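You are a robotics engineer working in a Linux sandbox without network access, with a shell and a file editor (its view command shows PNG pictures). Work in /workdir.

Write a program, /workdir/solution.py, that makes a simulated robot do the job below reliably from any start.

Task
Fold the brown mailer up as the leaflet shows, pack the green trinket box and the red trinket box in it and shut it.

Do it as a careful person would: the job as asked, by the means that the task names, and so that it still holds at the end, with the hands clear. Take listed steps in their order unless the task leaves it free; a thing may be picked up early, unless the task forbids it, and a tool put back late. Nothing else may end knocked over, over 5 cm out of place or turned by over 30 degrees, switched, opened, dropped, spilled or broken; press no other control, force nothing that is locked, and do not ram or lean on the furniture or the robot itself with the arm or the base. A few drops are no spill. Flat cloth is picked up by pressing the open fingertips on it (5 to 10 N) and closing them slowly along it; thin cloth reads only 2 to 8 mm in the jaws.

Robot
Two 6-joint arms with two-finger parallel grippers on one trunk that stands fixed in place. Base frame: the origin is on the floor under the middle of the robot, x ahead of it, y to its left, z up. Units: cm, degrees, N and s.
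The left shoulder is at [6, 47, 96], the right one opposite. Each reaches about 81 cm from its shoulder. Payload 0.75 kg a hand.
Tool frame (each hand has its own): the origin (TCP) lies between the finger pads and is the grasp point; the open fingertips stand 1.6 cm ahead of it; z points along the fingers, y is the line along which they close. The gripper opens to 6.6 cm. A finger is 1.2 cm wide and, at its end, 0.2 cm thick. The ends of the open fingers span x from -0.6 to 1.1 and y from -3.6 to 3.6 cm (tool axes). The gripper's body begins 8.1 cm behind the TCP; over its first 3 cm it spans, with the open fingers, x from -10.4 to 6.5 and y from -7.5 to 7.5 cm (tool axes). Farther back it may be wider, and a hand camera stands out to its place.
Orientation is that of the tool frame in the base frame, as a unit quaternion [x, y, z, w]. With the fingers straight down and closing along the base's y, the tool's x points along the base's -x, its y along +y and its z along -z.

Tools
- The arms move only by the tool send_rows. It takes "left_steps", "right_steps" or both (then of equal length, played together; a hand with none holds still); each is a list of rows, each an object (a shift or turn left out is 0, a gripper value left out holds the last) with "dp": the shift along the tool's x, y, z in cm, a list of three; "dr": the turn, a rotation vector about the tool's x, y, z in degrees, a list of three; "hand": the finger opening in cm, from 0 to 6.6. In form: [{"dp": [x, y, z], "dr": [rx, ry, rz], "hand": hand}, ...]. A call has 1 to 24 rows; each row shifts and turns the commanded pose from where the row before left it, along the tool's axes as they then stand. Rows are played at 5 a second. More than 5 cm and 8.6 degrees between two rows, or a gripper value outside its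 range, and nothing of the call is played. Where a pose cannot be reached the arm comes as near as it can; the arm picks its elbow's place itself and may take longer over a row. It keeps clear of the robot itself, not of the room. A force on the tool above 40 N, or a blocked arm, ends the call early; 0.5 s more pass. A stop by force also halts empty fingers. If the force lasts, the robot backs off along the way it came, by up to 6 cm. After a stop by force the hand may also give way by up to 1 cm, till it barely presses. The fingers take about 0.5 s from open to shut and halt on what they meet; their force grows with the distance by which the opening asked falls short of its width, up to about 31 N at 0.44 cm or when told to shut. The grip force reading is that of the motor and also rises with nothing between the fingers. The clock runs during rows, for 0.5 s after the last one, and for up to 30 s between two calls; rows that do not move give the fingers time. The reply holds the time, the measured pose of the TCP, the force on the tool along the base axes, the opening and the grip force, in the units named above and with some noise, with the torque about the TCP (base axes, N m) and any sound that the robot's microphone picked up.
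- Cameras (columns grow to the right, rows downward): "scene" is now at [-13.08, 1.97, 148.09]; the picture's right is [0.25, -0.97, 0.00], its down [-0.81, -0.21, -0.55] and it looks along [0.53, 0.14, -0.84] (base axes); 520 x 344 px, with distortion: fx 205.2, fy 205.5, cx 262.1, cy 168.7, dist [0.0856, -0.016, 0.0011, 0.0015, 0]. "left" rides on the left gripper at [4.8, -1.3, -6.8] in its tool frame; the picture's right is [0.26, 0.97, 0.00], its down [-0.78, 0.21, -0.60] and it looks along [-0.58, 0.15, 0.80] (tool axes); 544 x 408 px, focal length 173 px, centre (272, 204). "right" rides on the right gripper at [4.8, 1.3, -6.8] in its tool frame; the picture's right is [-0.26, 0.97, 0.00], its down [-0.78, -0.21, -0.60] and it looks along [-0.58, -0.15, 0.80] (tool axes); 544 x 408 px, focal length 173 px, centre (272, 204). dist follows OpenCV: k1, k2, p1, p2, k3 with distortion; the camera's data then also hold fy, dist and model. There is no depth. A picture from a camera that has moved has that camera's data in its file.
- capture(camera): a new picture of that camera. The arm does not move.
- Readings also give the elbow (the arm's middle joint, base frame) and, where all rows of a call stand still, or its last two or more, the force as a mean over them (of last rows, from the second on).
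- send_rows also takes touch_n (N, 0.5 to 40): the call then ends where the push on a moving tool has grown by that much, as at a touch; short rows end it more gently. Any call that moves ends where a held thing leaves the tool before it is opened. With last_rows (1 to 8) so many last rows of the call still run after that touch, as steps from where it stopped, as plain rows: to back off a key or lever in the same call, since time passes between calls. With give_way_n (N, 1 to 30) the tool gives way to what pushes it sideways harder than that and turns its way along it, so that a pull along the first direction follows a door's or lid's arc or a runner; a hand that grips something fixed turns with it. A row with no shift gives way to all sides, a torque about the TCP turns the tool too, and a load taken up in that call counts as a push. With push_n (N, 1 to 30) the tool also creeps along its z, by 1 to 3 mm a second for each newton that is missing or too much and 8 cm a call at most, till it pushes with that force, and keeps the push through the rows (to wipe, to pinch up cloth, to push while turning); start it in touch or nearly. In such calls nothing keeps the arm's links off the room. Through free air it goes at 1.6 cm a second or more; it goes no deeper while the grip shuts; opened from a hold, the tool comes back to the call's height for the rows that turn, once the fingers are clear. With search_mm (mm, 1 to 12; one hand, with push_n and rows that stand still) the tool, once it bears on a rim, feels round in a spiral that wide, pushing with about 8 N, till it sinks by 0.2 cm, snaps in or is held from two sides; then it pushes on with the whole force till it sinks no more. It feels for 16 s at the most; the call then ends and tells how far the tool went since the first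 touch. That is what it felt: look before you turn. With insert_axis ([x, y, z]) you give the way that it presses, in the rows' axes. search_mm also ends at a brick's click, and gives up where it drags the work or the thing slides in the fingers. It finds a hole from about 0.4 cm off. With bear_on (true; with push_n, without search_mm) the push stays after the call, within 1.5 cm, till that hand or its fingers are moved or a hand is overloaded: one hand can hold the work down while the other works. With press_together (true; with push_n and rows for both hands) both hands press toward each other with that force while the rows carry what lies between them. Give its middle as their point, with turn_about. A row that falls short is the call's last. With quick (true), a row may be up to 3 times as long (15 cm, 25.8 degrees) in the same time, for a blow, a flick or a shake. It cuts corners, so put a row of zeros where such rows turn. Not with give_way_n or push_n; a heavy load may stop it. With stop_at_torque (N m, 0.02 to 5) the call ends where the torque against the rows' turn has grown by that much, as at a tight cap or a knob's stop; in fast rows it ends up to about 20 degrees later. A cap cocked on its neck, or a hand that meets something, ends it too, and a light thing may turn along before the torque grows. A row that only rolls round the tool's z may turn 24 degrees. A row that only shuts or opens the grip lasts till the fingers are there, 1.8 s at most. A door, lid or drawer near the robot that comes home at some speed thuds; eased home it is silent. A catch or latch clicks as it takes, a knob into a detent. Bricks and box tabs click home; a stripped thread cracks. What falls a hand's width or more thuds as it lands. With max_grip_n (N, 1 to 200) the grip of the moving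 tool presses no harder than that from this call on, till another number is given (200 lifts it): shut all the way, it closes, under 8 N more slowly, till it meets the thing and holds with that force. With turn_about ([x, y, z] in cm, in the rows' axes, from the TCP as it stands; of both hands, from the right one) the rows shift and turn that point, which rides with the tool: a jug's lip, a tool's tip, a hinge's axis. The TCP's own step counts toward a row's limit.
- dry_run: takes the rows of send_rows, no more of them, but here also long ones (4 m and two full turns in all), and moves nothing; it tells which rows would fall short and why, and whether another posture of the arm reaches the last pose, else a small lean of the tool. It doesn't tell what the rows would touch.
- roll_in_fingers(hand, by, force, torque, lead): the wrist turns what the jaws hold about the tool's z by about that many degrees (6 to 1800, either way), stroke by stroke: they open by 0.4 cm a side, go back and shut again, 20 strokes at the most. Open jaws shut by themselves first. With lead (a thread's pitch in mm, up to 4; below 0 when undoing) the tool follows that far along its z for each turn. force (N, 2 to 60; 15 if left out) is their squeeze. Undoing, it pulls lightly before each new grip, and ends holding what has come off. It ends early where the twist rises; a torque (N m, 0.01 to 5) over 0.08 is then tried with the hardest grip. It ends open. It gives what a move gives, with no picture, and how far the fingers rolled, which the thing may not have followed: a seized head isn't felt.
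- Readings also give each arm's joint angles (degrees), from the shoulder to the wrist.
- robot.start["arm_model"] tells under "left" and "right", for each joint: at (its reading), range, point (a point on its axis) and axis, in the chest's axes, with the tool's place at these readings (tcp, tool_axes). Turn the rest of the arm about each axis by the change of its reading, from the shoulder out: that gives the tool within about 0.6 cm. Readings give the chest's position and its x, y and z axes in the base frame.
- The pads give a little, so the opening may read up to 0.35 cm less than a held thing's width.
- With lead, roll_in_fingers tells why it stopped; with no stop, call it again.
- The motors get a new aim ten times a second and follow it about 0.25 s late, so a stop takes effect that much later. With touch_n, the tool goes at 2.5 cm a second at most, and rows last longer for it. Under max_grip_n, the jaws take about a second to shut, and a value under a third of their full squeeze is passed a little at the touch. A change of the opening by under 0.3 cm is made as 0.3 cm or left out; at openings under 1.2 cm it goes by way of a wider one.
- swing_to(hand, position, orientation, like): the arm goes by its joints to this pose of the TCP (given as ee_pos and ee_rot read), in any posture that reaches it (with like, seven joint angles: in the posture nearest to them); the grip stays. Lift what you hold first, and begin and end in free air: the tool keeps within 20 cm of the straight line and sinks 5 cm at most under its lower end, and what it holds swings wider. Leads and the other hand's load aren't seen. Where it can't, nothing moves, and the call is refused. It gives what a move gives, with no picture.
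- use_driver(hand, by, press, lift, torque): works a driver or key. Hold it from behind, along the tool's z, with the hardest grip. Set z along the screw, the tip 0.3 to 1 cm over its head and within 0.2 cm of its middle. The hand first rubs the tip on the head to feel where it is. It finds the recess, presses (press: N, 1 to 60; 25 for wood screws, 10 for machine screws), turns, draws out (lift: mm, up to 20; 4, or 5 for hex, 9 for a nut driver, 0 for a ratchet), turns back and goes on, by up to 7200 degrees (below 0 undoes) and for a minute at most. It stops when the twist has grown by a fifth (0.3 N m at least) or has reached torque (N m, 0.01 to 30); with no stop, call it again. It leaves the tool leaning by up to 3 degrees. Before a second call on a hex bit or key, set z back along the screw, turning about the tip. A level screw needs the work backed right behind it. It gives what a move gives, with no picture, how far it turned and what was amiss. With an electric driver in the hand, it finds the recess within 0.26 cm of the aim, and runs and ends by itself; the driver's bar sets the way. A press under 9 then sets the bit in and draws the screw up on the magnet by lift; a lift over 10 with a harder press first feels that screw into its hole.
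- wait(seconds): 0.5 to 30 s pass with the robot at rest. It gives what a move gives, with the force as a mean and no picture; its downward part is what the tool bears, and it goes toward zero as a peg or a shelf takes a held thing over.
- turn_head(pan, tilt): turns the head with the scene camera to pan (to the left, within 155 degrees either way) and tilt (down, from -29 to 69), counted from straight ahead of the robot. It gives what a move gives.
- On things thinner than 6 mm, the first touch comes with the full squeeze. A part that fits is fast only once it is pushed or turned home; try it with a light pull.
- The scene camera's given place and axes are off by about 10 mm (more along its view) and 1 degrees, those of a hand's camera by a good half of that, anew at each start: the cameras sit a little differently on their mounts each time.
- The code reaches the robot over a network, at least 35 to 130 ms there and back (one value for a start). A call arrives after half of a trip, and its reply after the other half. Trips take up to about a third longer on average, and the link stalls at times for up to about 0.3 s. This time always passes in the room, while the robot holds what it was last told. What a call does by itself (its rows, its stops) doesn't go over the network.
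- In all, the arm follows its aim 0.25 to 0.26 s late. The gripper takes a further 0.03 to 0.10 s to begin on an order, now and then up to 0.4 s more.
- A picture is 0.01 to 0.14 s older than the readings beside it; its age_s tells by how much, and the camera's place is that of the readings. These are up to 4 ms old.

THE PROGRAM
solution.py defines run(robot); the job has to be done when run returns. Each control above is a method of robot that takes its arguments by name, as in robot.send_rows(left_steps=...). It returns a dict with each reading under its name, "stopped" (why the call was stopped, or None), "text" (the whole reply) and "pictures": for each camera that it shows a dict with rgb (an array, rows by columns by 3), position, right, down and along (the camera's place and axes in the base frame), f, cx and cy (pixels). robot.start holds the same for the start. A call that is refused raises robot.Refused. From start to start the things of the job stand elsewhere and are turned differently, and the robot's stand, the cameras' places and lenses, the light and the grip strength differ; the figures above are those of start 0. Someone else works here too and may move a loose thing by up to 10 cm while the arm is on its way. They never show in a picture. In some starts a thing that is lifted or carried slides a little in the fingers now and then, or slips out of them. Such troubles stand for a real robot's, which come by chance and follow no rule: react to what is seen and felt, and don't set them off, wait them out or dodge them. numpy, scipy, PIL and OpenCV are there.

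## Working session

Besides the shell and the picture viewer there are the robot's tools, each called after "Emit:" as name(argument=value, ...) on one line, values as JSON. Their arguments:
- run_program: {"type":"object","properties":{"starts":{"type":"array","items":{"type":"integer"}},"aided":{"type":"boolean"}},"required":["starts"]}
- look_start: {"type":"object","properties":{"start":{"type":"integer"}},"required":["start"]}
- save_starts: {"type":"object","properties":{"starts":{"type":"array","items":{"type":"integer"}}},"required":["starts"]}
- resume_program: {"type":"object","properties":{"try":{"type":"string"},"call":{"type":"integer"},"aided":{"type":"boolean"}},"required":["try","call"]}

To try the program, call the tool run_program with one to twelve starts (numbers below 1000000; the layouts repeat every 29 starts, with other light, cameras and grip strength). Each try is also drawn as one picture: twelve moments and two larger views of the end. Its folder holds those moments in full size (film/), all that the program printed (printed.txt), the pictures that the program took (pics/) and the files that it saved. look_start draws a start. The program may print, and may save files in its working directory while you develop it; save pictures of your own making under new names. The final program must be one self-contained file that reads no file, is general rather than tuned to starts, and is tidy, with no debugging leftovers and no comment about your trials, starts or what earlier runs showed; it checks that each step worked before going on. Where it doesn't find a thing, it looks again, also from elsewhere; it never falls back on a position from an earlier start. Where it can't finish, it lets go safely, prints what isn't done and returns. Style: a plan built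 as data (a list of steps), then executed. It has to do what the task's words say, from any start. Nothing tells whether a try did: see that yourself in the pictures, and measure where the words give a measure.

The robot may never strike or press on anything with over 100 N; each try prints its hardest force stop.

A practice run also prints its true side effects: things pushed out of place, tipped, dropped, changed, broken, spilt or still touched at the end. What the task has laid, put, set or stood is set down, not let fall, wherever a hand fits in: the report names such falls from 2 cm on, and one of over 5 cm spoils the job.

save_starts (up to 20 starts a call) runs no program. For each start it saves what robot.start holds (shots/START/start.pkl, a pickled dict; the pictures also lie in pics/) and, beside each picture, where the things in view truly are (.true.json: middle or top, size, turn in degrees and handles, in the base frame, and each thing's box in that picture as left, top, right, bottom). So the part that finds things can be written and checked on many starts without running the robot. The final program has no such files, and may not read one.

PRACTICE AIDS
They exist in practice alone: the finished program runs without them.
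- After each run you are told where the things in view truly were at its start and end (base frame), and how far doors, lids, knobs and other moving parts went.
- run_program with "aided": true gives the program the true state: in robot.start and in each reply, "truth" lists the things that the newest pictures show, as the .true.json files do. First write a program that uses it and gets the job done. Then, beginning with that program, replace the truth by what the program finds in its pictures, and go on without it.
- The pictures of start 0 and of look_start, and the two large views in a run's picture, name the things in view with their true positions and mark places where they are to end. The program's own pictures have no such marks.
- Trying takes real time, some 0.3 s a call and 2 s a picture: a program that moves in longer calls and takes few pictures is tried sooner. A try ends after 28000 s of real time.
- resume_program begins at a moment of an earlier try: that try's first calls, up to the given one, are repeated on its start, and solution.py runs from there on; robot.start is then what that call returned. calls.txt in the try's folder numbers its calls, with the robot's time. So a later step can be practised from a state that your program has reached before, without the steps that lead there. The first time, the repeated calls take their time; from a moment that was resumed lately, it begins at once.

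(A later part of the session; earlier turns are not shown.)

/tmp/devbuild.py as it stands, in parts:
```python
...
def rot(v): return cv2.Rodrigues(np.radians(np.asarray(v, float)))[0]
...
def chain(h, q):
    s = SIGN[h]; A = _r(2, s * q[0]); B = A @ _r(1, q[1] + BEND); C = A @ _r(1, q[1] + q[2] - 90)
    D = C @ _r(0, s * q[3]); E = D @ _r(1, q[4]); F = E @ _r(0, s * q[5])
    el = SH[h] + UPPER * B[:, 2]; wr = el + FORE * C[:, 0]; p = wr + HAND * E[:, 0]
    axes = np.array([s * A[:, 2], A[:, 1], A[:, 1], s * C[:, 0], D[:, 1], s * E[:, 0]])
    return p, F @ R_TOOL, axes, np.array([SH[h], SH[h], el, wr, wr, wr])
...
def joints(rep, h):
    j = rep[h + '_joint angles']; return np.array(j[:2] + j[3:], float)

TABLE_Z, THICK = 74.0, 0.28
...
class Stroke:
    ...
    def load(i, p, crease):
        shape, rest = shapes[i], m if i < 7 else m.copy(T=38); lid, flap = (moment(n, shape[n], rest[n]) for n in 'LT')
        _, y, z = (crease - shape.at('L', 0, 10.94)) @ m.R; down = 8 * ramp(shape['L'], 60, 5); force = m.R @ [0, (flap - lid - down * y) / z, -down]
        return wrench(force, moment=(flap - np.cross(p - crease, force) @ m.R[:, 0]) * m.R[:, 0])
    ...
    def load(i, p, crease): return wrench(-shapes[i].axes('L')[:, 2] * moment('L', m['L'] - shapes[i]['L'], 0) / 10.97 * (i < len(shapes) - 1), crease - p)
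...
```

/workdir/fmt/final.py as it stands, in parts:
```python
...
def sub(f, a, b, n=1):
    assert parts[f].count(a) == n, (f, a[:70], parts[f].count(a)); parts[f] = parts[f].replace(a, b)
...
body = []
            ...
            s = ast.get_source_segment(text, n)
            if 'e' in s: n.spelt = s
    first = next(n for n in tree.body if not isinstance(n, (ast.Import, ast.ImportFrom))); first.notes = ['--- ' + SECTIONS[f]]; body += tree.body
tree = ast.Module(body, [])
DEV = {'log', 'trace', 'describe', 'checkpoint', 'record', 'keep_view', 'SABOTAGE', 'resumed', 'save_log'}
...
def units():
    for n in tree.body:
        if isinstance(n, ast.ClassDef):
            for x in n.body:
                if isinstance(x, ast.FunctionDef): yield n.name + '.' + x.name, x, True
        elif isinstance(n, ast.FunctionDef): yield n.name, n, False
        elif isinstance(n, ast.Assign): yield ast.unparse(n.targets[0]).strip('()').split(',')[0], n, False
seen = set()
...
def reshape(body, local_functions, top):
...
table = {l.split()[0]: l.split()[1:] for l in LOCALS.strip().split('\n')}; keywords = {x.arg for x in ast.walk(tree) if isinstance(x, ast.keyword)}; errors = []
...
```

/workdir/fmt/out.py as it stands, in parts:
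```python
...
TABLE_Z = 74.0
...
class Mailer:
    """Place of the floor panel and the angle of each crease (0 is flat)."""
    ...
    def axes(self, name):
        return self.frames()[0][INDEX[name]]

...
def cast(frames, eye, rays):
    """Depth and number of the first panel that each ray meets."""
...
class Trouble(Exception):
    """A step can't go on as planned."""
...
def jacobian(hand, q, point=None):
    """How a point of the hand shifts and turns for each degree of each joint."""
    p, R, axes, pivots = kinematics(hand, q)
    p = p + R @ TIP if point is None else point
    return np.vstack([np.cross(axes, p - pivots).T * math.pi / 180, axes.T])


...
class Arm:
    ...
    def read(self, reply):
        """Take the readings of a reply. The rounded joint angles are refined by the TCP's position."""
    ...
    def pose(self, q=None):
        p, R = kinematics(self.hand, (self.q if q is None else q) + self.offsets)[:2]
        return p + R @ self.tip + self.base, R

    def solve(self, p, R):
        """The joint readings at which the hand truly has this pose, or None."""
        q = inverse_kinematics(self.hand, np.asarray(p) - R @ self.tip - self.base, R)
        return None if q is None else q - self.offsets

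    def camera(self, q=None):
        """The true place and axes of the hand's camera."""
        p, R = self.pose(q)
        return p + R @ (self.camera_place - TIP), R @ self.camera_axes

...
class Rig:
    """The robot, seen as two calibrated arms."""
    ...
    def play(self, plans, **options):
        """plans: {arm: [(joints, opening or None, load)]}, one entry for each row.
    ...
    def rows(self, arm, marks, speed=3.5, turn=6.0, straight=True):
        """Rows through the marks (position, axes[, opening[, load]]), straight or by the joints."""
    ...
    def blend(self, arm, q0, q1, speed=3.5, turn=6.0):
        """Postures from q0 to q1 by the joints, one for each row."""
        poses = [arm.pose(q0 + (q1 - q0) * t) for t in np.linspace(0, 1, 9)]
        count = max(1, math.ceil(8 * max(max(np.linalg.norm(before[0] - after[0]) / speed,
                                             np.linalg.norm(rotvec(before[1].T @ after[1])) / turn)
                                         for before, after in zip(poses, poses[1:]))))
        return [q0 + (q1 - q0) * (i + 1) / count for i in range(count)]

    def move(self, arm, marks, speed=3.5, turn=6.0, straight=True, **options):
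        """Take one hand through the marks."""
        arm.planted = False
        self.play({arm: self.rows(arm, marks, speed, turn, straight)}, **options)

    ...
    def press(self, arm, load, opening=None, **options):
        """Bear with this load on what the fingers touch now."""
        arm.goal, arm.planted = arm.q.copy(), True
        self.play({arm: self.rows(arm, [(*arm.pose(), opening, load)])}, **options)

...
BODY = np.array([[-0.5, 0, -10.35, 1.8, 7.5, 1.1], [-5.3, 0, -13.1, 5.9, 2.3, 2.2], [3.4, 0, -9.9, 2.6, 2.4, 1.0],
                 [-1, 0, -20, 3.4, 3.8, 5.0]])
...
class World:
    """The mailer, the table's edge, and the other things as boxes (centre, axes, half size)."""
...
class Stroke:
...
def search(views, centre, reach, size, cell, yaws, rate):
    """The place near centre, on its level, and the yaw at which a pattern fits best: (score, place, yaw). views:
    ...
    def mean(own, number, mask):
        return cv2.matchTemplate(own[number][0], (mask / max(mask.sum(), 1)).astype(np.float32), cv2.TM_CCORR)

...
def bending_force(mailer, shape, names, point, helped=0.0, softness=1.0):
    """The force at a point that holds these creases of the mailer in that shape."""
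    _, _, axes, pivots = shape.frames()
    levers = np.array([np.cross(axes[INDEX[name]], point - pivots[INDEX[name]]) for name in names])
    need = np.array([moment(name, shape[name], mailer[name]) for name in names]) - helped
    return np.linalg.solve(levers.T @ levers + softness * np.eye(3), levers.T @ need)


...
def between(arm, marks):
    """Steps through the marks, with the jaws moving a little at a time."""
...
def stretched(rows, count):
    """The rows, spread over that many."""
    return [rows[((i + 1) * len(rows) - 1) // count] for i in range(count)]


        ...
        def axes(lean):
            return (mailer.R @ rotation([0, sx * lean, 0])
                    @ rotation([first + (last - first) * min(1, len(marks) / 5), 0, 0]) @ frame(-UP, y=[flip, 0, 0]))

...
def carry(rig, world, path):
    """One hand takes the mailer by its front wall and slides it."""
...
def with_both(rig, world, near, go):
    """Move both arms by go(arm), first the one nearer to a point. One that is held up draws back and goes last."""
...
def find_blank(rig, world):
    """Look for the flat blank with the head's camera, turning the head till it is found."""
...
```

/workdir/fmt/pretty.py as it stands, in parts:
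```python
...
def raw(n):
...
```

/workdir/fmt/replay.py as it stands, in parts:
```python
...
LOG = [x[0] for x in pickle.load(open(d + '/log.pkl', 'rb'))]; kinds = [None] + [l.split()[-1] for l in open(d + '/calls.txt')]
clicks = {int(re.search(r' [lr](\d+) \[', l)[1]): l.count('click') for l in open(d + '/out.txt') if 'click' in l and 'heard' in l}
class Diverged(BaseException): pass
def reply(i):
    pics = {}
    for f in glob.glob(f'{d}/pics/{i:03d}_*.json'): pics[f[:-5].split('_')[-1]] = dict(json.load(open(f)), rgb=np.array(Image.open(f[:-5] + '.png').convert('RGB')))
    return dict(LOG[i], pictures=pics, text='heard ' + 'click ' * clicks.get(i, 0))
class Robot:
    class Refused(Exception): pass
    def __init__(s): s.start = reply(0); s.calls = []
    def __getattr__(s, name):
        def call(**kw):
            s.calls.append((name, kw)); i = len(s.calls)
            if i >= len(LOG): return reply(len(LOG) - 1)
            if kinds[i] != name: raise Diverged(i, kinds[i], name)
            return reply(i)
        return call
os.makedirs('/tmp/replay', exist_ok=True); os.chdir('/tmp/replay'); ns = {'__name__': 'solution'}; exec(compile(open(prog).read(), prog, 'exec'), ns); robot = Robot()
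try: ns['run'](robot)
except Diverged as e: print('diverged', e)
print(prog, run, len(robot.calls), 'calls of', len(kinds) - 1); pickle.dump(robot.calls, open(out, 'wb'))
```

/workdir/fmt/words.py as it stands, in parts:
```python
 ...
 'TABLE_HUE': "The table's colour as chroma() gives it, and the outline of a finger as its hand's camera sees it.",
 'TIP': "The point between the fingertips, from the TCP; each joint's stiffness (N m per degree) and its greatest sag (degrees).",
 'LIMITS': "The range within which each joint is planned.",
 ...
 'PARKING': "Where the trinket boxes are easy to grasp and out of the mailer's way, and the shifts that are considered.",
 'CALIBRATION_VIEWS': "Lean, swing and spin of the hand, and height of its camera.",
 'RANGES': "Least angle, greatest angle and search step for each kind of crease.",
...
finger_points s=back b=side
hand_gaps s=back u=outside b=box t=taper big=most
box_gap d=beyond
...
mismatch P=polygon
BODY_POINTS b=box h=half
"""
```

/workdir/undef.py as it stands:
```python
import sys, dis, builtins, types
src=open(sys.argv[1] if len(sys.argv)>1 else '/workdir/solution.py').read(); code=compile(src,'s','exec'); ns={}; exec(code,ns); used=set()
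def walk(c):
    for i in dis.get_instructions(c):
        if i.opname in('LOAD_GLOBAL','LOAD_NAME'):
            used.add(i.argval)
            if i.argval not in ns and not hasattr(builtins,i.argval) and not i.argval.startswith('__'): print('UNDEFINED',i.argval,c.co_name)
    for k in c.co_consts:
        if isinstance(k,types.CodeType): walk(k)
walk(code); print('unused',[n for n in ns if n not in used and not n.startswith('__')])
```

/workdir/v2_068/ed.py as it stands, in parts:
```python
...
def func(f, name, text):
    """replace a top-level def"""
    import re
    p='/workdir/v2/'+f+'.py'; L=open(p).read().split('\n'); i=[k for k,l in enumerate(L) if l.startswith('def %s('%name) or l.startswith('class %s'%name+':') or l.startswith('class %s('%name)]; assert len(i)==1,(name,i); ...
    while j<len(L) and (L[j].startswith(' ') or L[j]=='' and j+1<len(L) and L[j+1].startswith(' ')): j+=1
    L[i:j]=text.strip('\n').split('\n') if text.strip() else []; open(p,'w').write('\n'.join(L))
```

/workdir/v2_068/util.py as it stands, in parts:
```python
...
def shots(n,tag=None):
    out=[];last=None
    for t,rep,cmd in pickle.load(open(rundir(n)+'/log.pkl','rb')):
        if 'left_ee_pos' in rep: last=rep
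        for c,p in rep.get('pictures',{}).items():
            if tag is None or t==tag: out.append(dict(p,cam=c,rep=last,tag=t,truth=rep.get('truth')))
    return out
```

```bash
cd /workdir && cat >> fmt/subs.py <<'E'
sub('arm', '''        s.raw = np.array(rep[s.h + '_ee_pos'], float), Rot.from_quat(rep[s.h + '_ee_rot']).as_matrix()
        j = joints(rep, s.h); p, R = chain(s.h, j)[:2]; J = jacobian(s.h, j, p)[:3]
        s.q = j + J.T @ np.linalg.solve(J @ J.T + 0.05 * np.eye(3), s.raw[0] - p); s.raw = s.raw[0], chain(s.h, s.q)[1]
''', '''        tcp = np.array(rep[s.h + '_ee_pos'], float)
        j = joints(rep, s.h); p = chain(s.h, j)[0]; J = jacobian(s.h, j, p)[:3]
        s.q = j + J.T @ np.linalg.solve(J @ J.T + 0.05 * np.eye(3), tcp - p); s.raw = tcp, chain(s.h, s.q)[1]
''')
sub('arm', '"""One arm. Its poses are true poses of the point between the fingertips."""',
    '''"""One arm. Its poses are true poses of the point between the fingertips.

    offsets, base, tip and the camera's place come from the calibration. goal is the posture that it is meant to have, and commanded the TCP pose that the robot was told for that; they differ by the sag, by the friction on the side that each joint came from, and by what the load takes. planted: it bears on something and stays. gripping: its jaws hold something. held: the box that they carry. unsure: the commanded pose is known only roughly."""''')
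sub('arm', '''class Lost(Exception):
    """The mailer can't be made out in the pictures."""
''', '')
sub('arm', '''    """A thing isn't where it was seen."""
''', '''    """A thing isn't where it was seen."""
class Lost(Exception):
    """The mailer can't be made out in the pictures."""
''')
sub('arm', "def rows(s, a, marks, speed=3.5, turn=6.0, straight=True):", "def rows(s, a, marks, speed=3.5, turn=6.0):")
sub('arm', "Rows through the marks (position, axes[, opening[, load]]), straight or by the joints.", "Rows that lead straight through the marks (position, axes[, opening[, load]]).")
sub('arm', '''            if straight:
                n = max(1, math.ceil(max(np.linalg.norm(p - p0) / speed, np.linalg.norm(w) / turn, np.linalg.norm((load - load0)[:3]) / 4) - 1e-6))
                path = [a.solve(p0 + (p - p0) * t, rot(w * t) @ R0) for t in np.arange(1, n + 1) / n]
                if any(q is None for q in path): raise Trouble('a path is out of reach')
            else:
                path = s.blend(a, q0, q1, speed, turn); n = len(path)
''', '''            length = max(np.linalg.norm(p - p0) / speed, np.linalg.norm(w) / turn, np.linalg.norm((load - load0)[:3]) / 4); n = max(1, math.ceil(length - 1e-6))
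            path = [a.solve(p0 + (p - p0) * t, rot(w * t) @ R0) for t in np.arange(1, n + 1) / n]
            if any(q is None for q in path): raise Trouble('a path is out of reach')
''')
sub('arm', "def move(s, a, marks, speed=3.5, turn=6.0, straight=True, **options):", "def move(s, a, marks, speed=3.5, turn=6.0, **options):")
sub('arm', "s.rows(a, marks, speed, turn, straight)", "s.rows(a, marks, speed, turn)")
sub('arm', '''def press(s, a, load, opening=None, **options):''', '''def press(s, a, load):''')
sub('arm', "s.play({a: s.rows(a, [(*a.pose(), opening, load)])}, **options)", "s.play({a: s.rows(a, [(*a.pose(), None, load)])})")
sub('arm', '''"""plans: {arm: [(joints, opening or None, load)]}, one entry for each row. A flap that leaves a hand which only pushes it doesn't end them."""''',
    '''"""Play rows with one arm or both. plans: {arm: [(joints, opening or None, load)]}, one entry for each row. A flap that leaves a hand which only pushes it doesn't end them; any other stop does."""''')
sub('arm', "After a stop or a row that fell short the commanded pose is known only roughly; a small swing sets it anew.", "After a stop or a row that fell short, a small swing sets the commanded pose anew.")
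sub('vision', "How much each place along the normals n through the pixels u looks like an edge of the card, and the colours there.", "How much each place along the normals through the pixels u looks like the card's edge, and the colours there.")
sub('vision', "How much each pixel looks like card, like something behind it, like the green table; the table gives the white balance.", "How much each pixel looks like card, like something behind it and like the green table. The table gives the white balance.")
sub('vision', "depth, panel = cast(frames, v.eye, rays)", "depth = cast(frames, v.eye, rays)")
sub('model', "Depth and number of the first panel that each ray meets.", "The depth at which each ray first meets a panel.")
sub('model', "return z.min(0), z.argmin(0)", "return z.min(0)")
sub('model', "u = np.clip((o[:, None, :2] + d[..., :2] * z[..., None] + [21, 13]) * 20 + 0.5, 0, 839).astype(int)", "hits = o[:, None, :2] + d[..., :2] * z[..., None]; u = np.clip((hits + [21, 13]) * 20 + 0.5, 0, 839).astype(int)")
sub('vision', '"""A picture with the place of its camera."""', '''"""A picture with the place of its camera. A fit may move eye and axes off the given ones; info is how firmly those are known. hidden marks the pixels that show the robot itself."""''')
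sub('vision', '"""Fit the mailer and the cameras\' places to the edges in the views. Returns the mailer and its covariance."""',
    '''"""Fit the mailer and the cameras' places to the edges in the views. Returns the mailer and its covariance.

    spread, move and lift tell how far its creases, its place on the table and its height and tilt may be off. reaches: how many pixels round the contour are searched in each pass. inner: whether edges in front of other card count. skip: the panels that are left out."""''')
sub('plan', "u, s, big = abs(X[:, 1]) - opening / 2, -X[:, 2], np.maximum;", "u, s = abs(X[:, 1]) - opening / 2, -X[:, 2];")
sub('plan', "finger = big(big(big(0.095 * s - u, (u - 0.22 - 0.43 * s) * 0.92), big(u - 2.5, x * 0.95)), big(-0.1 - s, s - 9.3))", "faces = [0.095 * s - u, (u - 0.22 - 0.43 * s) * 0.92, u - 2.5, x * 0.95, -0.1 - s, s - 9.3]; finger = functools.reduce(np.maximum, faces)")
sub('plan', "BODY_POINTS = np.vstack([b[:3] + b[3:] * np.stack(np.meshgrid(*[np.linspace(-1, 1, int(h / 1.6) + 2) for h in b[3:]]), -1).reshape(-1, 3) for b in BODY])",
    '''def _filled(box):
    """Points all through a box of the body."""
    grid = np.meshgrid(*[np.linspace(-1, 1, int(half / 1.6) + 2) for half in box[3:]])
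    return box[:3] + box[3:] * np.stack(grid, -1).reshape(-1, 3)
BODY_POINTS = np.vstack([_filled(box) for box in BODY])''')
sub('plan', '"""The mailer, the table\'s edge, and the other things as boxes (centre, axes, half size)."""',
    '''"""The mailer, the table's edge, the other things as boxes, and how far the job has got.

    pressed and clicks count, for each side wall, its presses and the clicks of its tabs. packed and fallen name the trinket boxes that are in the mailer and those that left the jaws early. stage is the one that the mailer's place has been chosen for. tries counts the goes at each step; tried and failed hold the attitudes of the hands in them, so that others are preferred next."""''')
sub('hold', "def bending_force(m, shape, names, point, helped=0.0, softness=1.0):", "def bending_force(m, shape, names, point, softness=1.0):")
sub('hold', "for n in names]) - helped", "for n in names])")
sub('hold', "holder=None, holder_marks=None, slack=3.5", "holder=None, slack=3.5")
sub('hold', "    for i, k in enumerate(marks):\n        plans = {a: rig.rows(a, between(", "    for k in marks:\n        plans = {a: rig.rows(a, between(")
sub('hold', "        if holder_marks: plans[holder] = stretched(rig.rows(holder, [holder_marks[i]], 0.3), len(plans[a]))\n        elif holder:", "        if holder:")
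sub('sight', 'def with_both(rig, w, near, go):', 'def with_both(rig, near, go):')
sub('sight', 'with_both(rig, w, target,', 'with_both(rig, target,')
sub('main', 'with_both(rig, w, w.m.pos,', 'with_both(rig, w.m.pos,')
sub('main', "rig, w = Rig(robot), World(Mailer([40, 10, TABLE_Z + THICK / 2], np.eye(3)))", "rig = Rig(robot); w = World(Mailer(IN_FRONT, np.eye(3)))")
sub('sight', "Mailer([40, 10, TABLE_Z + THICK / 2], np.eye(3))", "Mailer(IN_FRONT, np.eye(3))")
sub('sight', "def find_blank(rig, w):", "IN_FRONT = np.array([40, 10, TABLE_Z + THICK / 2])\ndef find_blank(rig, w):")
E
python3 - <<'E'
p='/workdir/fmt/words.py'; s=open(p).read()
s=s.replace("BODY_POINTS b=box h=half\n","").replace(" t=taper big=most"," t=taper")
s=s.replace(" 'CALIBRATION_VIEWS':"," 'IN_FRONT': \"The middle of the part of the table that is searched for the blank.\",\n 'CALIBRATION_VIEWS':")
s=s.replace("The point between the fingertips, from the TCP; each joint's stiffness (N m per degree) and its greatest sag (degrees).","The point between the fingertips, from the TCP; each joint's stiffness (N m per degree) and its greatest sag.")
open(p,'w').write(s)
p='/workdir/fmt/final.py'; s=open(p).read()
s=s.replace("            if 'e' in s: n.spelt = s\n","            if 'e' in s: n.spelt = s\n        if isinstance(n, ast.Constant) and isinstance(n.value, str) and '\\\\' in n.value: n.spelt = ast.get_source_segment(text, n)\n")
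s+='''
calls = [x for x in ast.walk(tree) if isinstance(x, ast.Call)]
for name, n, method in units():
    if isinstance(n, ast.FunctionDef) and n.args.defaults:
        short = name.split('.')[0] if name.endswith('__init__') else n.name
        own = [c for c in calls if (c.func.attr if isinstance(c.func, ast.Attribute) else getattr(c.func, 'id', '')) == short]; args = [x.arg for x in n.args.args][method:]
        for i in range(len(args) - len(n.args.defaults), len(args)):
            if not any(len(c.args) > i or any(k.arg in (args[i], None) for k in c.keywords) or any(isinstance(x, ast.Starred) for x in c.args) for c in own): print('never given', name, args[i])
'''
open(p,'w').write(s)
E
grep -n "straight=\|holder_marks\|helped=\|\.press(" v2/{arm,hold,fold,lid,shift,pack,board,sight,main,plan}.py | grep -o "straight=[A-Za-z]*\|holder_marks=[a-zA-Z]*\|helped=[a-zA-Z0-9.]*\|rig.press([^;]*" ; python3 fmt/final.py; cat /tmp/r_dev.txt /tmp/r_fin.txt; sed -n '/^# --- The plan/,$p' fmt/out.py
```

```text
straight=True
straight=True
helped=0.0
rig.press(a, -load * UP)
holder_marks=None
rig.press(a, -down * UP)
rig.press(a, load * (0.25 * d - UP))
helped=False
rig.press(b, -6 * UP)
3713 lines; [] too long
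unused in plan_roll {'stroke'}
unused in park {'stroke'}
unused in put_back {'stroke'}
never given _rim step
never given Rig.blend speed
never given Rig.blend turn
Giving up: 'scene'
Not done: draw the board aside; lift the front wall off the table; raise the front wall; lift a back ear as a handle; crease that ear; raise the back wall; fold the right back ear in; fold the right front ear in; fold the left front ear in; lift the right side flap off the table; raise the right outer wall; roll the right inner wall over the ears; press the right wall home; fold the left back ear in; lift the left side flap off the table; raise the left outer wall; roll the left inner wall over the ears; press the left wall home; pack the first trinket box; pack the second trinket box; fold the left lid wing; fold the right lid wing; fold the tuck flap; tuck the lid in; press the lid shut
/tmp/devbuild.py 068_start73 8 calls of 1014
Giving up: 'scene'
Not done: draw the board aside; lift the front wall off the table; raise the front wall; lift a back ear as a handle; crease that ear; raise the back wall; fold the right back ear in; fold the right front ear in; fold the left front ear in; lift the right side flap off the table; raise the right outer wall; roll the right inner wall over the ears; press the right wall home; fold the left back ear in; lift the left side flap off the table; raise the left outer wall; roll the left inner wall over the ears; press the left wall home; pack the first trinket box; pack the second trinket box; fold the left lid wing; fold the right lid wing; fold the tuck flap; tuck the lid in; press the lid shut
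/tmp/finalbuild.py 068_start73 8 calls of 1014
# --- The plan ---------------------------------------------------------------------------------------------------------

# what: the step in words. stage: steps of one stage share a place for the mailer. plan(rig, world, *subject) chooses a
# stroke, and action(rig, world, stroke, *subject) plays it. result: the angles expected after it. done(world): the test
# that it has worked.
Step = collections.namedtuple('Step', 'what stage plan action subject result done')


def side_steps(side, word, stage):
    """The steps that make one side wall."""
    flap = side + 'o', side + 't', side + 'i'

    def shape(*angles, **more):
        return dict(zip(flap, angles), **more)

    return [
        Step(f'lift the {word} side flap off the table', stage, plan_lift, lift, (flap[2], 82), shape(5, 20, 4),
             lambda world: not lying(world.mailer, flap[2]) or rolled_in(world.mailer, side)),
        Step(f'raise the {word} outer wall', stage, plan_lift, lift, (flap[2], 82), shape(35, 30, 5),
             lambda world: world.mailer[flap[0]] > 27),
        Step(f'roll the {word} inner wall over the ears', stage, plan_roll, roll_side, (side,),
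             shape(90, 90, 90, F=89, B=88), lambda world: rolled_in(world.mailer, side)),
        Step(f'press the {word} wall home', stage, plan_seat, seat, (side,), shape(90, 90, 90),
             lambda world: seated(world, side)),
    ]


def ear_step(ear, words, **more):
    return Step(f'fold the {words} ear in', 'walls', plan_ear, fold_ear, (ear,), {ear: 90, **more},
                lambda world: world.mailer[ear] > (74 if ear[1] == 'f' else 79) or world.mailer[ear[0] + 'o'] > 24)


def wing_step(wing, word):
    return Step(f'fold the {word} lid wing', 'lid', plan_wing, fold_wing, (wing,), {wing: 89},
                lambda world: world.mailer[wing] > 80 or world.mailer['L'] > 68)


BOARD_BACK = Step('put the board back', 'lid', None, put_back, (), {}, board_is_back)
PLAN = [
    Step('draw the board aside', None, None, park, (), {},
         lambda world: world.parked or world.tries['draw the board aside'] > 2),
    Step('lift the front wall off the table', 'blank', plan_lift, lift, ('F', 162), dict(F=13),
         lambda world: not lying(world.mailer, 'F')),
    Step('raise the front wall', 'blank', plan_lift, lift, ('F', 162), dict(F=85, lfe=-36, rfe=-36),
         lambda world: world.mailer['F'] > 62),
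    Step('lift a back ear as a handle', 'blank', plan_lift, lift, ('lbe', 172), dict(lbe=13),
         lambda world: not lying(world.mailer, 'lbe') or world.mailer['B'] > 15),
    Step('crease that ear', 'blank', plan_lift, lift, ('lbe', 172), dict(lbe=88),
         lambda world: world.mailer['lbe'] > 72 or world.mailer['B'] > 15),
    Step('raise the back wall', 'blank', plan_back, raise_back, (), dict(B=45),
         lambda world: world.mailer['B'] > 36 or world.mailer['rbe'] > 45),
    ear_step('rbe', 'right back', B=35),
    ear_step('rfe', 'right front', F=85),
    ear_step('lfe', 'left front', F=85),
    *side_steps('r', 'right', 'walls'),
    ear_step('lbe', 'left back'),
    *side_steps('l', 'left', 'box'),
    *[Step(f'pack the {which} trinket box', 'lid', None, pack, (), {},
           lambda world, count=count: len(world.packed - world.fallen) >= count)
      for count, which in ((1, 'first'), (2, 'second'))],
    Step('make room for the lid', 'lid', plan_nudge, nudge, (), {},
         lambda world: lid_has_room(world) or world.tries['make room for the lid'] > 4),
    wing_step('lw', 'left'),
    wing_step('rw', 'right'),
    Step('fold the tuck flap', 'lid', plan_tuck, fold_tuck, (), dict(T=36),
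         lambda world: world.mailer['T'] > 22 or world.mailer['L'] > 68),
    Step('open the lid again', 'lid', plan_open, open_lid, (), dict(L=2, T=50),
         lambda world: not 14 < world.mailer['L'] <= 68),
    Step('tuck the lid in', 'lid', plan_lid, shut_lid, (), dict(L=90, T=89), lambda world: world.mailer['L'] > 68),
    Step('press the lid shut', 'lid', plan_press, press_lid, (), dict(L=91, T=89),
         lambda world: world.lid_down and world.mailer['L'] > 79),
    BOARD_BACK,
]


# --- Carrying the plan out --------------------------------------------------------------------------------------------


def recover(rig, world):
    """Stop pushing, let go of the mailer and draw the hands back from it."""
    near = [arm for arm in rig.arms if np.linalg.norm(cloud_of(world.mailer)[0] - arm.pose()[0], axis=1).min() < 7
                                       or world.room(Posture(arm, arm.q, arm.opening)) < 1.0]
    for arm in rig.arms:
        arm.gripping, arm.held = False, None
    with contextlib.suppress(Trouble):
        if near:
            rig.play({arm: [(arm.q, min(6.6, arm.opening + 1.5) if arm.opening > 0.1 else None, np.zeros(3))] * 3
                      for arm in near},
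                     max_grip_n=200)
    for arm in near:
        with contextlib.suppress(Trouble):
            withdraw(rig, arm, -6 * arm.pose()[1][:, 2])


def attempt(rig, world, step, ahead, settled):
    """One go at a step, or at sliding the mailer to where the steps ahead can be done.

    Returns whether the step itself was tried.
    """
    if not settled:
        path = better_place(rig, world, ahead)
        if path:
            slide(rig, world, path)
            return False
    stroke = step.plan(rig, world, *step.subject) if step.plan else None
    heard = rig.clicks
    try:
        step.action(rig, world, stroke, *step.subject)
    finally:
        world.clicks[step.subject[0] if step.subject else None] += rig.clicks - heard
    world.mailer = world.mailer.copy(**step.result)
    return True


def execute(rig, world, plan):
    """Work at the first step that isn't done, and look, till all are done."""
    while True:
        todo = [step for step in plan if not step.done(world)]
        if not todo:
            return
        step = todo[0]
        before = world.mailer
        settled = world.stage == step.stage
        world.tries[step.what] += settled or 0.4
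        if world.tries[step.what] > 9:
            raise Trouble('could not ' + step.what)
        try:
            if attempt(rig, world, step, [later for later in todo if later.stage == step.stage], settled):
                world.stage = step.stage
        except NoRoom:
            world.stage = None
            recover(rig, world)
        except Trouble:
            recover(rig, world)
        look(rig, world, {name: (before[name], angle) for name, angle in step.result.items()})
        world.failed = [] if step.done(world) else world.failed + world.tried
        world.tried = []


def give_up(rig, world, trouble):
    """Let go, and leave the board where it was."""
    print('Giving up:', trouble)
    recover(rig, world)
    for _ in range(2):
        with contextlib.suppress(Trouble, Lost):
            execute(rig, world, [BOARD_BACK])


def run(robot):
    """Do the job, draw the hands back and tell what is left undone."""
    rig = Rig(robot)
    world = World(Mailer(IN_FRONT, np.eye(3)))
    try:
        survey(rig, world)
        look(rig, world, {})
        execute(rig, world, PLAN)
    except Exception as trouble:
        give_up(rig, world, trouble)
    with_both(rig, world.mailer.pos, lambda arm: stand_by(rig, world, arm))
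    left = [step.what for step in PLAN if not step.done(world)]
    print('Not done: ' + '; '.join(left) if left else 'The mailer is folded, packed and shut.')
```

```bash
cd /workdir && sed -i "s|glob.glob(f'{d}/pics/{i:03d}_\*.json')|glob.glob(f'{d}/pics/{i + (i > 0):03d}_*.json')|" fmt/replay.py && cp fmt/out.py /tmp/finalbuild.py; export OMP_NUM_THREADS=1 OPENBLAS_NUM_THREADS=1
python3 fmt/replay.py /tmp/devbuild.py 068_start73 /tmp/c_dev.pkl > /tmp/r_dev.txt 2>&1 &
python3 fmt/replay.py /tmp/finalbuild.py 068_start73 /tmp/c_fin.pkl > /tmp/r_fin.txt 2>&1; wait; cut -c1-300 /tmp/r_dev.txt /tmp/r_fin.txt
cat > fmt/cmp.py <<'E'
import pickle,sys
a,b=(pickle.load(open(p,'rb')) for p in sys.argv[1:3]); print(len(a),len(b),'identical' if a==b else ('first difference', next(i for i,(x,y) in enumerate(zip(a,b)) if x!=y)))
E
python3 fmt/cmp.py /tmp/c_dev.pkl /tmp/c_fin.pkl
```

```text
Giving up: 'left'
Not done: draw the board aside; lift the front wall off the table; raise the front wall; lift a back ear as a handle; crease that ear; raise the back wall; fold the right back ear in; fold the right front ear in; fold the left front ear in; lift the right side flap off the table; raise the right out
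/tmp/devbuild.py 068_start73 12 calls of 1014
Giving up: 'left'
Not done: draw the board aside; lift the front wall off the table; raise the front wall; lift a back ear as a handle; crease that ear; raise the back wall; fold the right back ear in; fold the right front ear in; fold the left front ear in; lift the right side flap off the table; raise the right out
/tmp/finalbuild.py 068_start73 12 calls of 1014
12 12 identical
```

```bash
cd /workdir && ls runs/068_start73/pics | grep json | head -40 | tr '\n' ' '; echo; grep -n capture runs/068_start73/calls.txt | head -30 | tr '\n' ' '; ls runs/068_start73/pics | grep -c json; grep -c capture runs/068_start73/calls.txt
```

```text
000_left.json 000_right.json 000_scene.json 007_scene.json 012_left.json 016_left.json 020_left.json 024_left.json 028_left.json 030_left.json 037_right.json 039_right.json 043_right.json 047_right.json 049_right.json 053_right.json 057_scene.json 060_right.json 062_right.json 066_left.json 067_right.json 068_scene.json 074_scene.json 085_right.json 088_right.json 091_left.json 092_right.json 093_scene.json 099_scene.json 1005_left.json 1006_right.json 1007_scene.json 1011_left.json 1012_right.json 1013_scene.json 1027_left.json 1028_right.json 1029_scene.json 1031_right.json 1034_scene.json 
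6:6 9.6 s capture 10:10 16.1 s capture 13:13 21.4 s capture 16:16 26.7 s capture 19:19 33.4 s capture 22:22 37.9 s capture 24:24 42.5 s capture 29:29 57.8 s capture 31:31 61.9 s capture 34:34 66.8 s capture 37:37 72.6 s capture 39:39 76.5 s capture 42:42 81.6 s capture 45:45 90.2 s capture 47:47 96.7 s capture 49:49 98.7 s capture 52:52 107.2 s capture 53:53 107.4 s capture 54:54 107.5 s capture 59:59 119.1 s capture 69:69 135.6 s capture 71:71 137.7 s capture 74:74 144.1 s capture 75:75 144.2 s capture 76:76 144.4 s capture 81:81 159.2 s capture 104:104 200.6 s capture 105:105 200.8 s capture 106:106 200.9 s capture 112:112 213.6 s capture 203
200
```

```bash
cd /workdir && python3 - <<'E'
p='fmt/replay.py'; s=open(p).read()
s=s.replace("class Diverged", "files = sorted(glob.glob(d + '/pics/*.json'), key=lambda f: int(os.path.basename(f).split('_')[0])); shots = {0: files[:3], **{i: [f] for i, f in zip([i for i, k in enumerate(kinds) if k == 'capture'], files[3:])}}\nclass Diverged")
s=s.replace("glob.glob(f'{d}/pics/{i + (i > 0):03d}_*.json')", "shots.get(i, [])")
open(p,'w').write(s)
E
export OMP_NUM_THREADS=1 OPENBLAS_NUM_THREADS=1
python3 fmt/replay.py /tmp/devbuild.py 068_start73 /tmp/c_dev.pkl > /tmp/r_dev.txt 2>&1 &
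time python3 fmt/replay.py /tmp/finalbuild.py 068_start73 /tmp/c_fin.pkl > /tmp/r_fin.txt 2>&1; wait; cut -c1-300 /tmp/r_dev.txt /tmp/r_fin.txt; python3 fmt/cmp.py /tmp/c_dev.pkl /tmp/c_fin.pkl
```

```text
diverged (579, 'send_rows', 'swing_to')
/tmp/devbuild.py 068_start73 579 calls of 1014
diverged (579, 'send_rows', 'swing_to')
/tmp/finalbuild.py 068_start73 579 calls of 1014
579 579 identical
real	2m19.310s
user	4m29.868s
sys	0m0.690s
```

```bash
cd /workdir && python3 - <<'E'
p='fmt/replay.py'; s=open(p).read()
a=s.index("            s.calls.append"); b=s.index("        return call")
s=s[:a]+'''            s.calls.append((name, kw))
            if len(s.calls) > 1500: raise Diverged('too long')
            if name == 'capture':
                later = [i for i in shots if i > s.at and shots[i][0].endswith(kw['camera'] + '.json')]
                if not later: raise Diverged('no picture left')
                s.at = later[0]
            elif s.at + 1 < len(LOG) and kinds[s.at + 1] != 'capture': s.at += 1
            return reply(s.at)
'''+s[b:]
s=s.replace("s.calls = []","s.calls = []; s.at = 0")
open(p,'w').write(s)
E
export OMP_NUM_THREADS=1 OPENBLAS_NUM_THREADS=1
python3 fmt/replay.py /tmp/devbuild.py 068_start81 /tmp/c_dev.pkl > /tmp/r_dev.txt 2>&1 &
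time python3 fmt/replay.py /tmp/finalbuild.py 068_start81 /tmp/c_fin.pkl > /tmp/r_fin.txt 2>&1; wait; cut -c1-300 /tmp/r_dev.txt /tmp/r_fin.txt; python3 fmt/cmp.py /tmp/c_dev.pkl /tmp/c_fin.pkl; grep '##' /tmp/replay/out.txt | tail -14; grep -n "^\s*#" fmt/out.py | grep -v -- '---' | wc -l; cd /tmp && python3 /workdir/undef.py /workdir/fmt/out.py
```

```text
The mailer is folded, packed and shut.
/tmp/devbuild.py 068_start81 1038 calls of 1038
The mailer is folded, packed and shut.
/tmp/finalbuild.py 068_start81 1038 calls of 1038
1038 1038 identical
## roll the right inner wall over the ears 560
## press the right wall home 616
## lift the left side flap off the table 631
## raise the left outer wall 667
## roll the left inner wall over the ears 704
## press the left wall home 749
## pack the first trinket box 764
## pack the second trinket box 799
## pack the second trinket box 821
## fold the left lid wing 858
## fold the right lid wing 895
## fold the tuck flap 934
## tuck the lid in 962
## put the board back 1017
31
unused ['run']
real	3m13.199s
user	3m10.494s
sys	0m0.398s
```

```bash
cd /workdir && python3 - <<'E'
import ast,re
t=ast.parse(open('fmt/out.py').read()); no=[]
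for n in ast.walk(t):
    if isinstance(n,(ast.FunctionDef,ast.ClassDef)):
        d=ast.get_docstring(n)
        if d and re.search(r"(?<![\w'])[b-z](?![\w'])",d): print(n.name,'|',' '.join(d.split())[:230])
for n in t.body:
    if isinstance(n,ast.FunctionDef) and not ast.get_docstring(n): no.append(n.name)
print(no)
E
grep -n -i "run [0-9]\|start [0-9]\|trial\|debug\|earlier\|pickle\|open(" fmt/out.py; sed -n '/^def fetch/,/^def stray/p' fmt/out.py
```

```text
frame | Axes with that z, and with y or x as near to the given direction as can be.
about_axis | The rotation about the x, y or z axis (0, 1 or 2).
edge_scores | How much each place along the normals through the pixels u looks like the card's edge, and the colours there.
search | The place near centre, on its level, and the yaw at which a pattern fits best: (score, place, yaw). views: [(view, images)]. rate(yaw, shadow, mean) gives a view's score at every place. shadow(polygons) is the mask that its camera
rectangle | The corners of a level rectangle with half sizes x and y.
bearing | Where the hand is when a finger bears on the panel's outer face at (x, y).
finger_holds | The shut fingers bear on the floor, or on the top of a finished side wall. spots: (cost, x, y).
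wall_holds | The jaws take the front wall from above and press it down. spots: (cost, x).
stance | Tool axes at p: leaning away from the shoulder, swung to the left of that, and spun about the fingers.
on_flap | The point of the blank that lies r beyond a flap's crease.
hook_point | The lowest point on the inner edge of the fingertip that pushes along d, from between the fingertips.
slide_path | Places from the mailer's own to the goal (x, y, yaw) that are clear of other things, or None.
ground_under | The height of what a trinket box at p stands on.
command | Set the commanded pose by a swing, in the posture nearest to q. Returns whether the swing got there.
['unit', 'about_z', 'sind', 'cosd', 'rolled_in', 'plan_ear', 'fold_ear', 'first_back_options', 'plan_back', 'plan_seat', 'plan_wing', 'fold_wing', 'fold_tuck', 'open_lid', 'plan_press', 'remoteness', 'yaw_of', 'in_mailer', 'grasp_axes', 'lid_has_room', 'plan_nudge', 'board_is_back', 'box_corners', 'ear_step', 'wing_step']
2412:def plan_open(rig, world):
def fetch(rig, world, stroke, name):
    """Carry a trinket box to its place. If the hand is held up on the way, it takes it back."""
    arm, marks = stroke.arm, stroke.marks
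    begin(rig, world, stroke)
    shift = 0 if name in world.packed else check_trinket(rig, world, arm, name)
    grasp, R_inside = marks[1].p + shift, marks[-1].R
    centre, axes, half = world.things.pop(name)
    slot = world.mailer.at('floor', free_slot(world, name), 0.3, THICKNESS / 2 + half[2])
    world.packed.discard(name)
    try:
        rig.move(arm, [(grasp, marks[1].R)], speed=1.0)
        rig.settle(arm, 0.2, 2)
        rig.grip(arm, 0, max_grip_n=20)
        rig.grip(arm, 0)
        if not 3.7 < arm.opening < 5.6:
            raise Trouble(f'the jaws missed the {name} trinket box')
        arm.gripping = True
        world.fallen.add(name)
        rig.move(arm, [(marks[2].p, marks[2].R)], speed=1.2)
        arm.held = R_inside.T @ (slot - marks[-1].p), R_inside.T @ world.mailer.R, half
        travel(rig, world, arm, stroke.postures[3].q)
        rig.settle(arm)
        if arm.opening < 3.5:
            raise Slipped('the trinket box has slipped out')
        rig.move(arm, [(marks[4].p, R_inside)], speed=1.0)
        set_down(rig, arm, marks[5].p, R_inside)
        world.fallen.discard(name)
        rig.move(arm, [(mark.p, R_inside) for mark in marks[4:2:-1]], speed=1.5)
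    except Trouble:
        if arm.gripping:
            rig.grip(arm, 0)
        if arm.gripping and arm.opening > 3.5:
            withdraw(rig, arm, max(0, TABLE_Z + 9 - arm.pose()[0][2]) * UP)
            travel(rig, world, arm, stroke.postures[2].q)
            set_down(rig, arm, grasp, marks[1].R)
            withdraw(rig, arm, 6 * UP)
        raise
    finally:
        p = arm.pose()[0]
        world.things[name] = ((np.r_[p[:2], ground_under(world, p) + half[2]], world.mailer.R, half) if arm.held
                              else (centre, axes, half))
        arm.held = None


def pack(rig, world, stroke):
    """Pack a trinket box that can be grasped, or else draw one nearer.

    One that has fallen into the mailer is set in its place, if the jaws fit round it.
    """
    waiting = sorted(set(COLOURS) - (world.packed - world.fallen),
                     key=lambda name: (name not in world.fallen,
                                       np.linalg.norm(world.things[name][0] - SHOULDER['right'])))
    for limit in (5.5, 9.0):
        for name in waiting:
            see_trinket(rig, world, name)
            inside = name in world.packed
            if inside and name not in world.fallen:
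                return
            if inside:
                world.fallen.discard(name)
            for stroke in strokes(world, pack_options(rig, world, name), limit=limit):
                fetch(rig, world, stroke, name)
                see_trinket(rig, world, name)
                return
            if inside:
                return
        for names in (riders(world, name) for name in waiting):
            shift = way_to_park(world, names)
            if np.linalg.norm(shift) > 1.5:
                return slide_things(rig, world, names, shift)
    raise NoRoom('the trinket boxes are out of reach')


def stray(world, name):
```

```bash
cd /workdir && cat >> fmt/subs.py <<'E'
sub('fold', 'fingertip that pushes along d, from', 'fingertip that pushes that way, from')
sub('scene', 'mean(k, mask) is the mean of its image k under that', 'mean(number, mask) is the mean of one of its images under that')
E
python3 fmt/final.py && cp fmt/out.py solution.py && cp solution.py final_069.py && python3 -m py_compile solution.py
```

```text
3713 lines; [] too long
unused in plan_roll {'stroke'}
unused in park {'stroke'}
unused in put_back {'stroke'}
never given _rim step
never given Rig.blend speed
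never given Rig.blend turn
```

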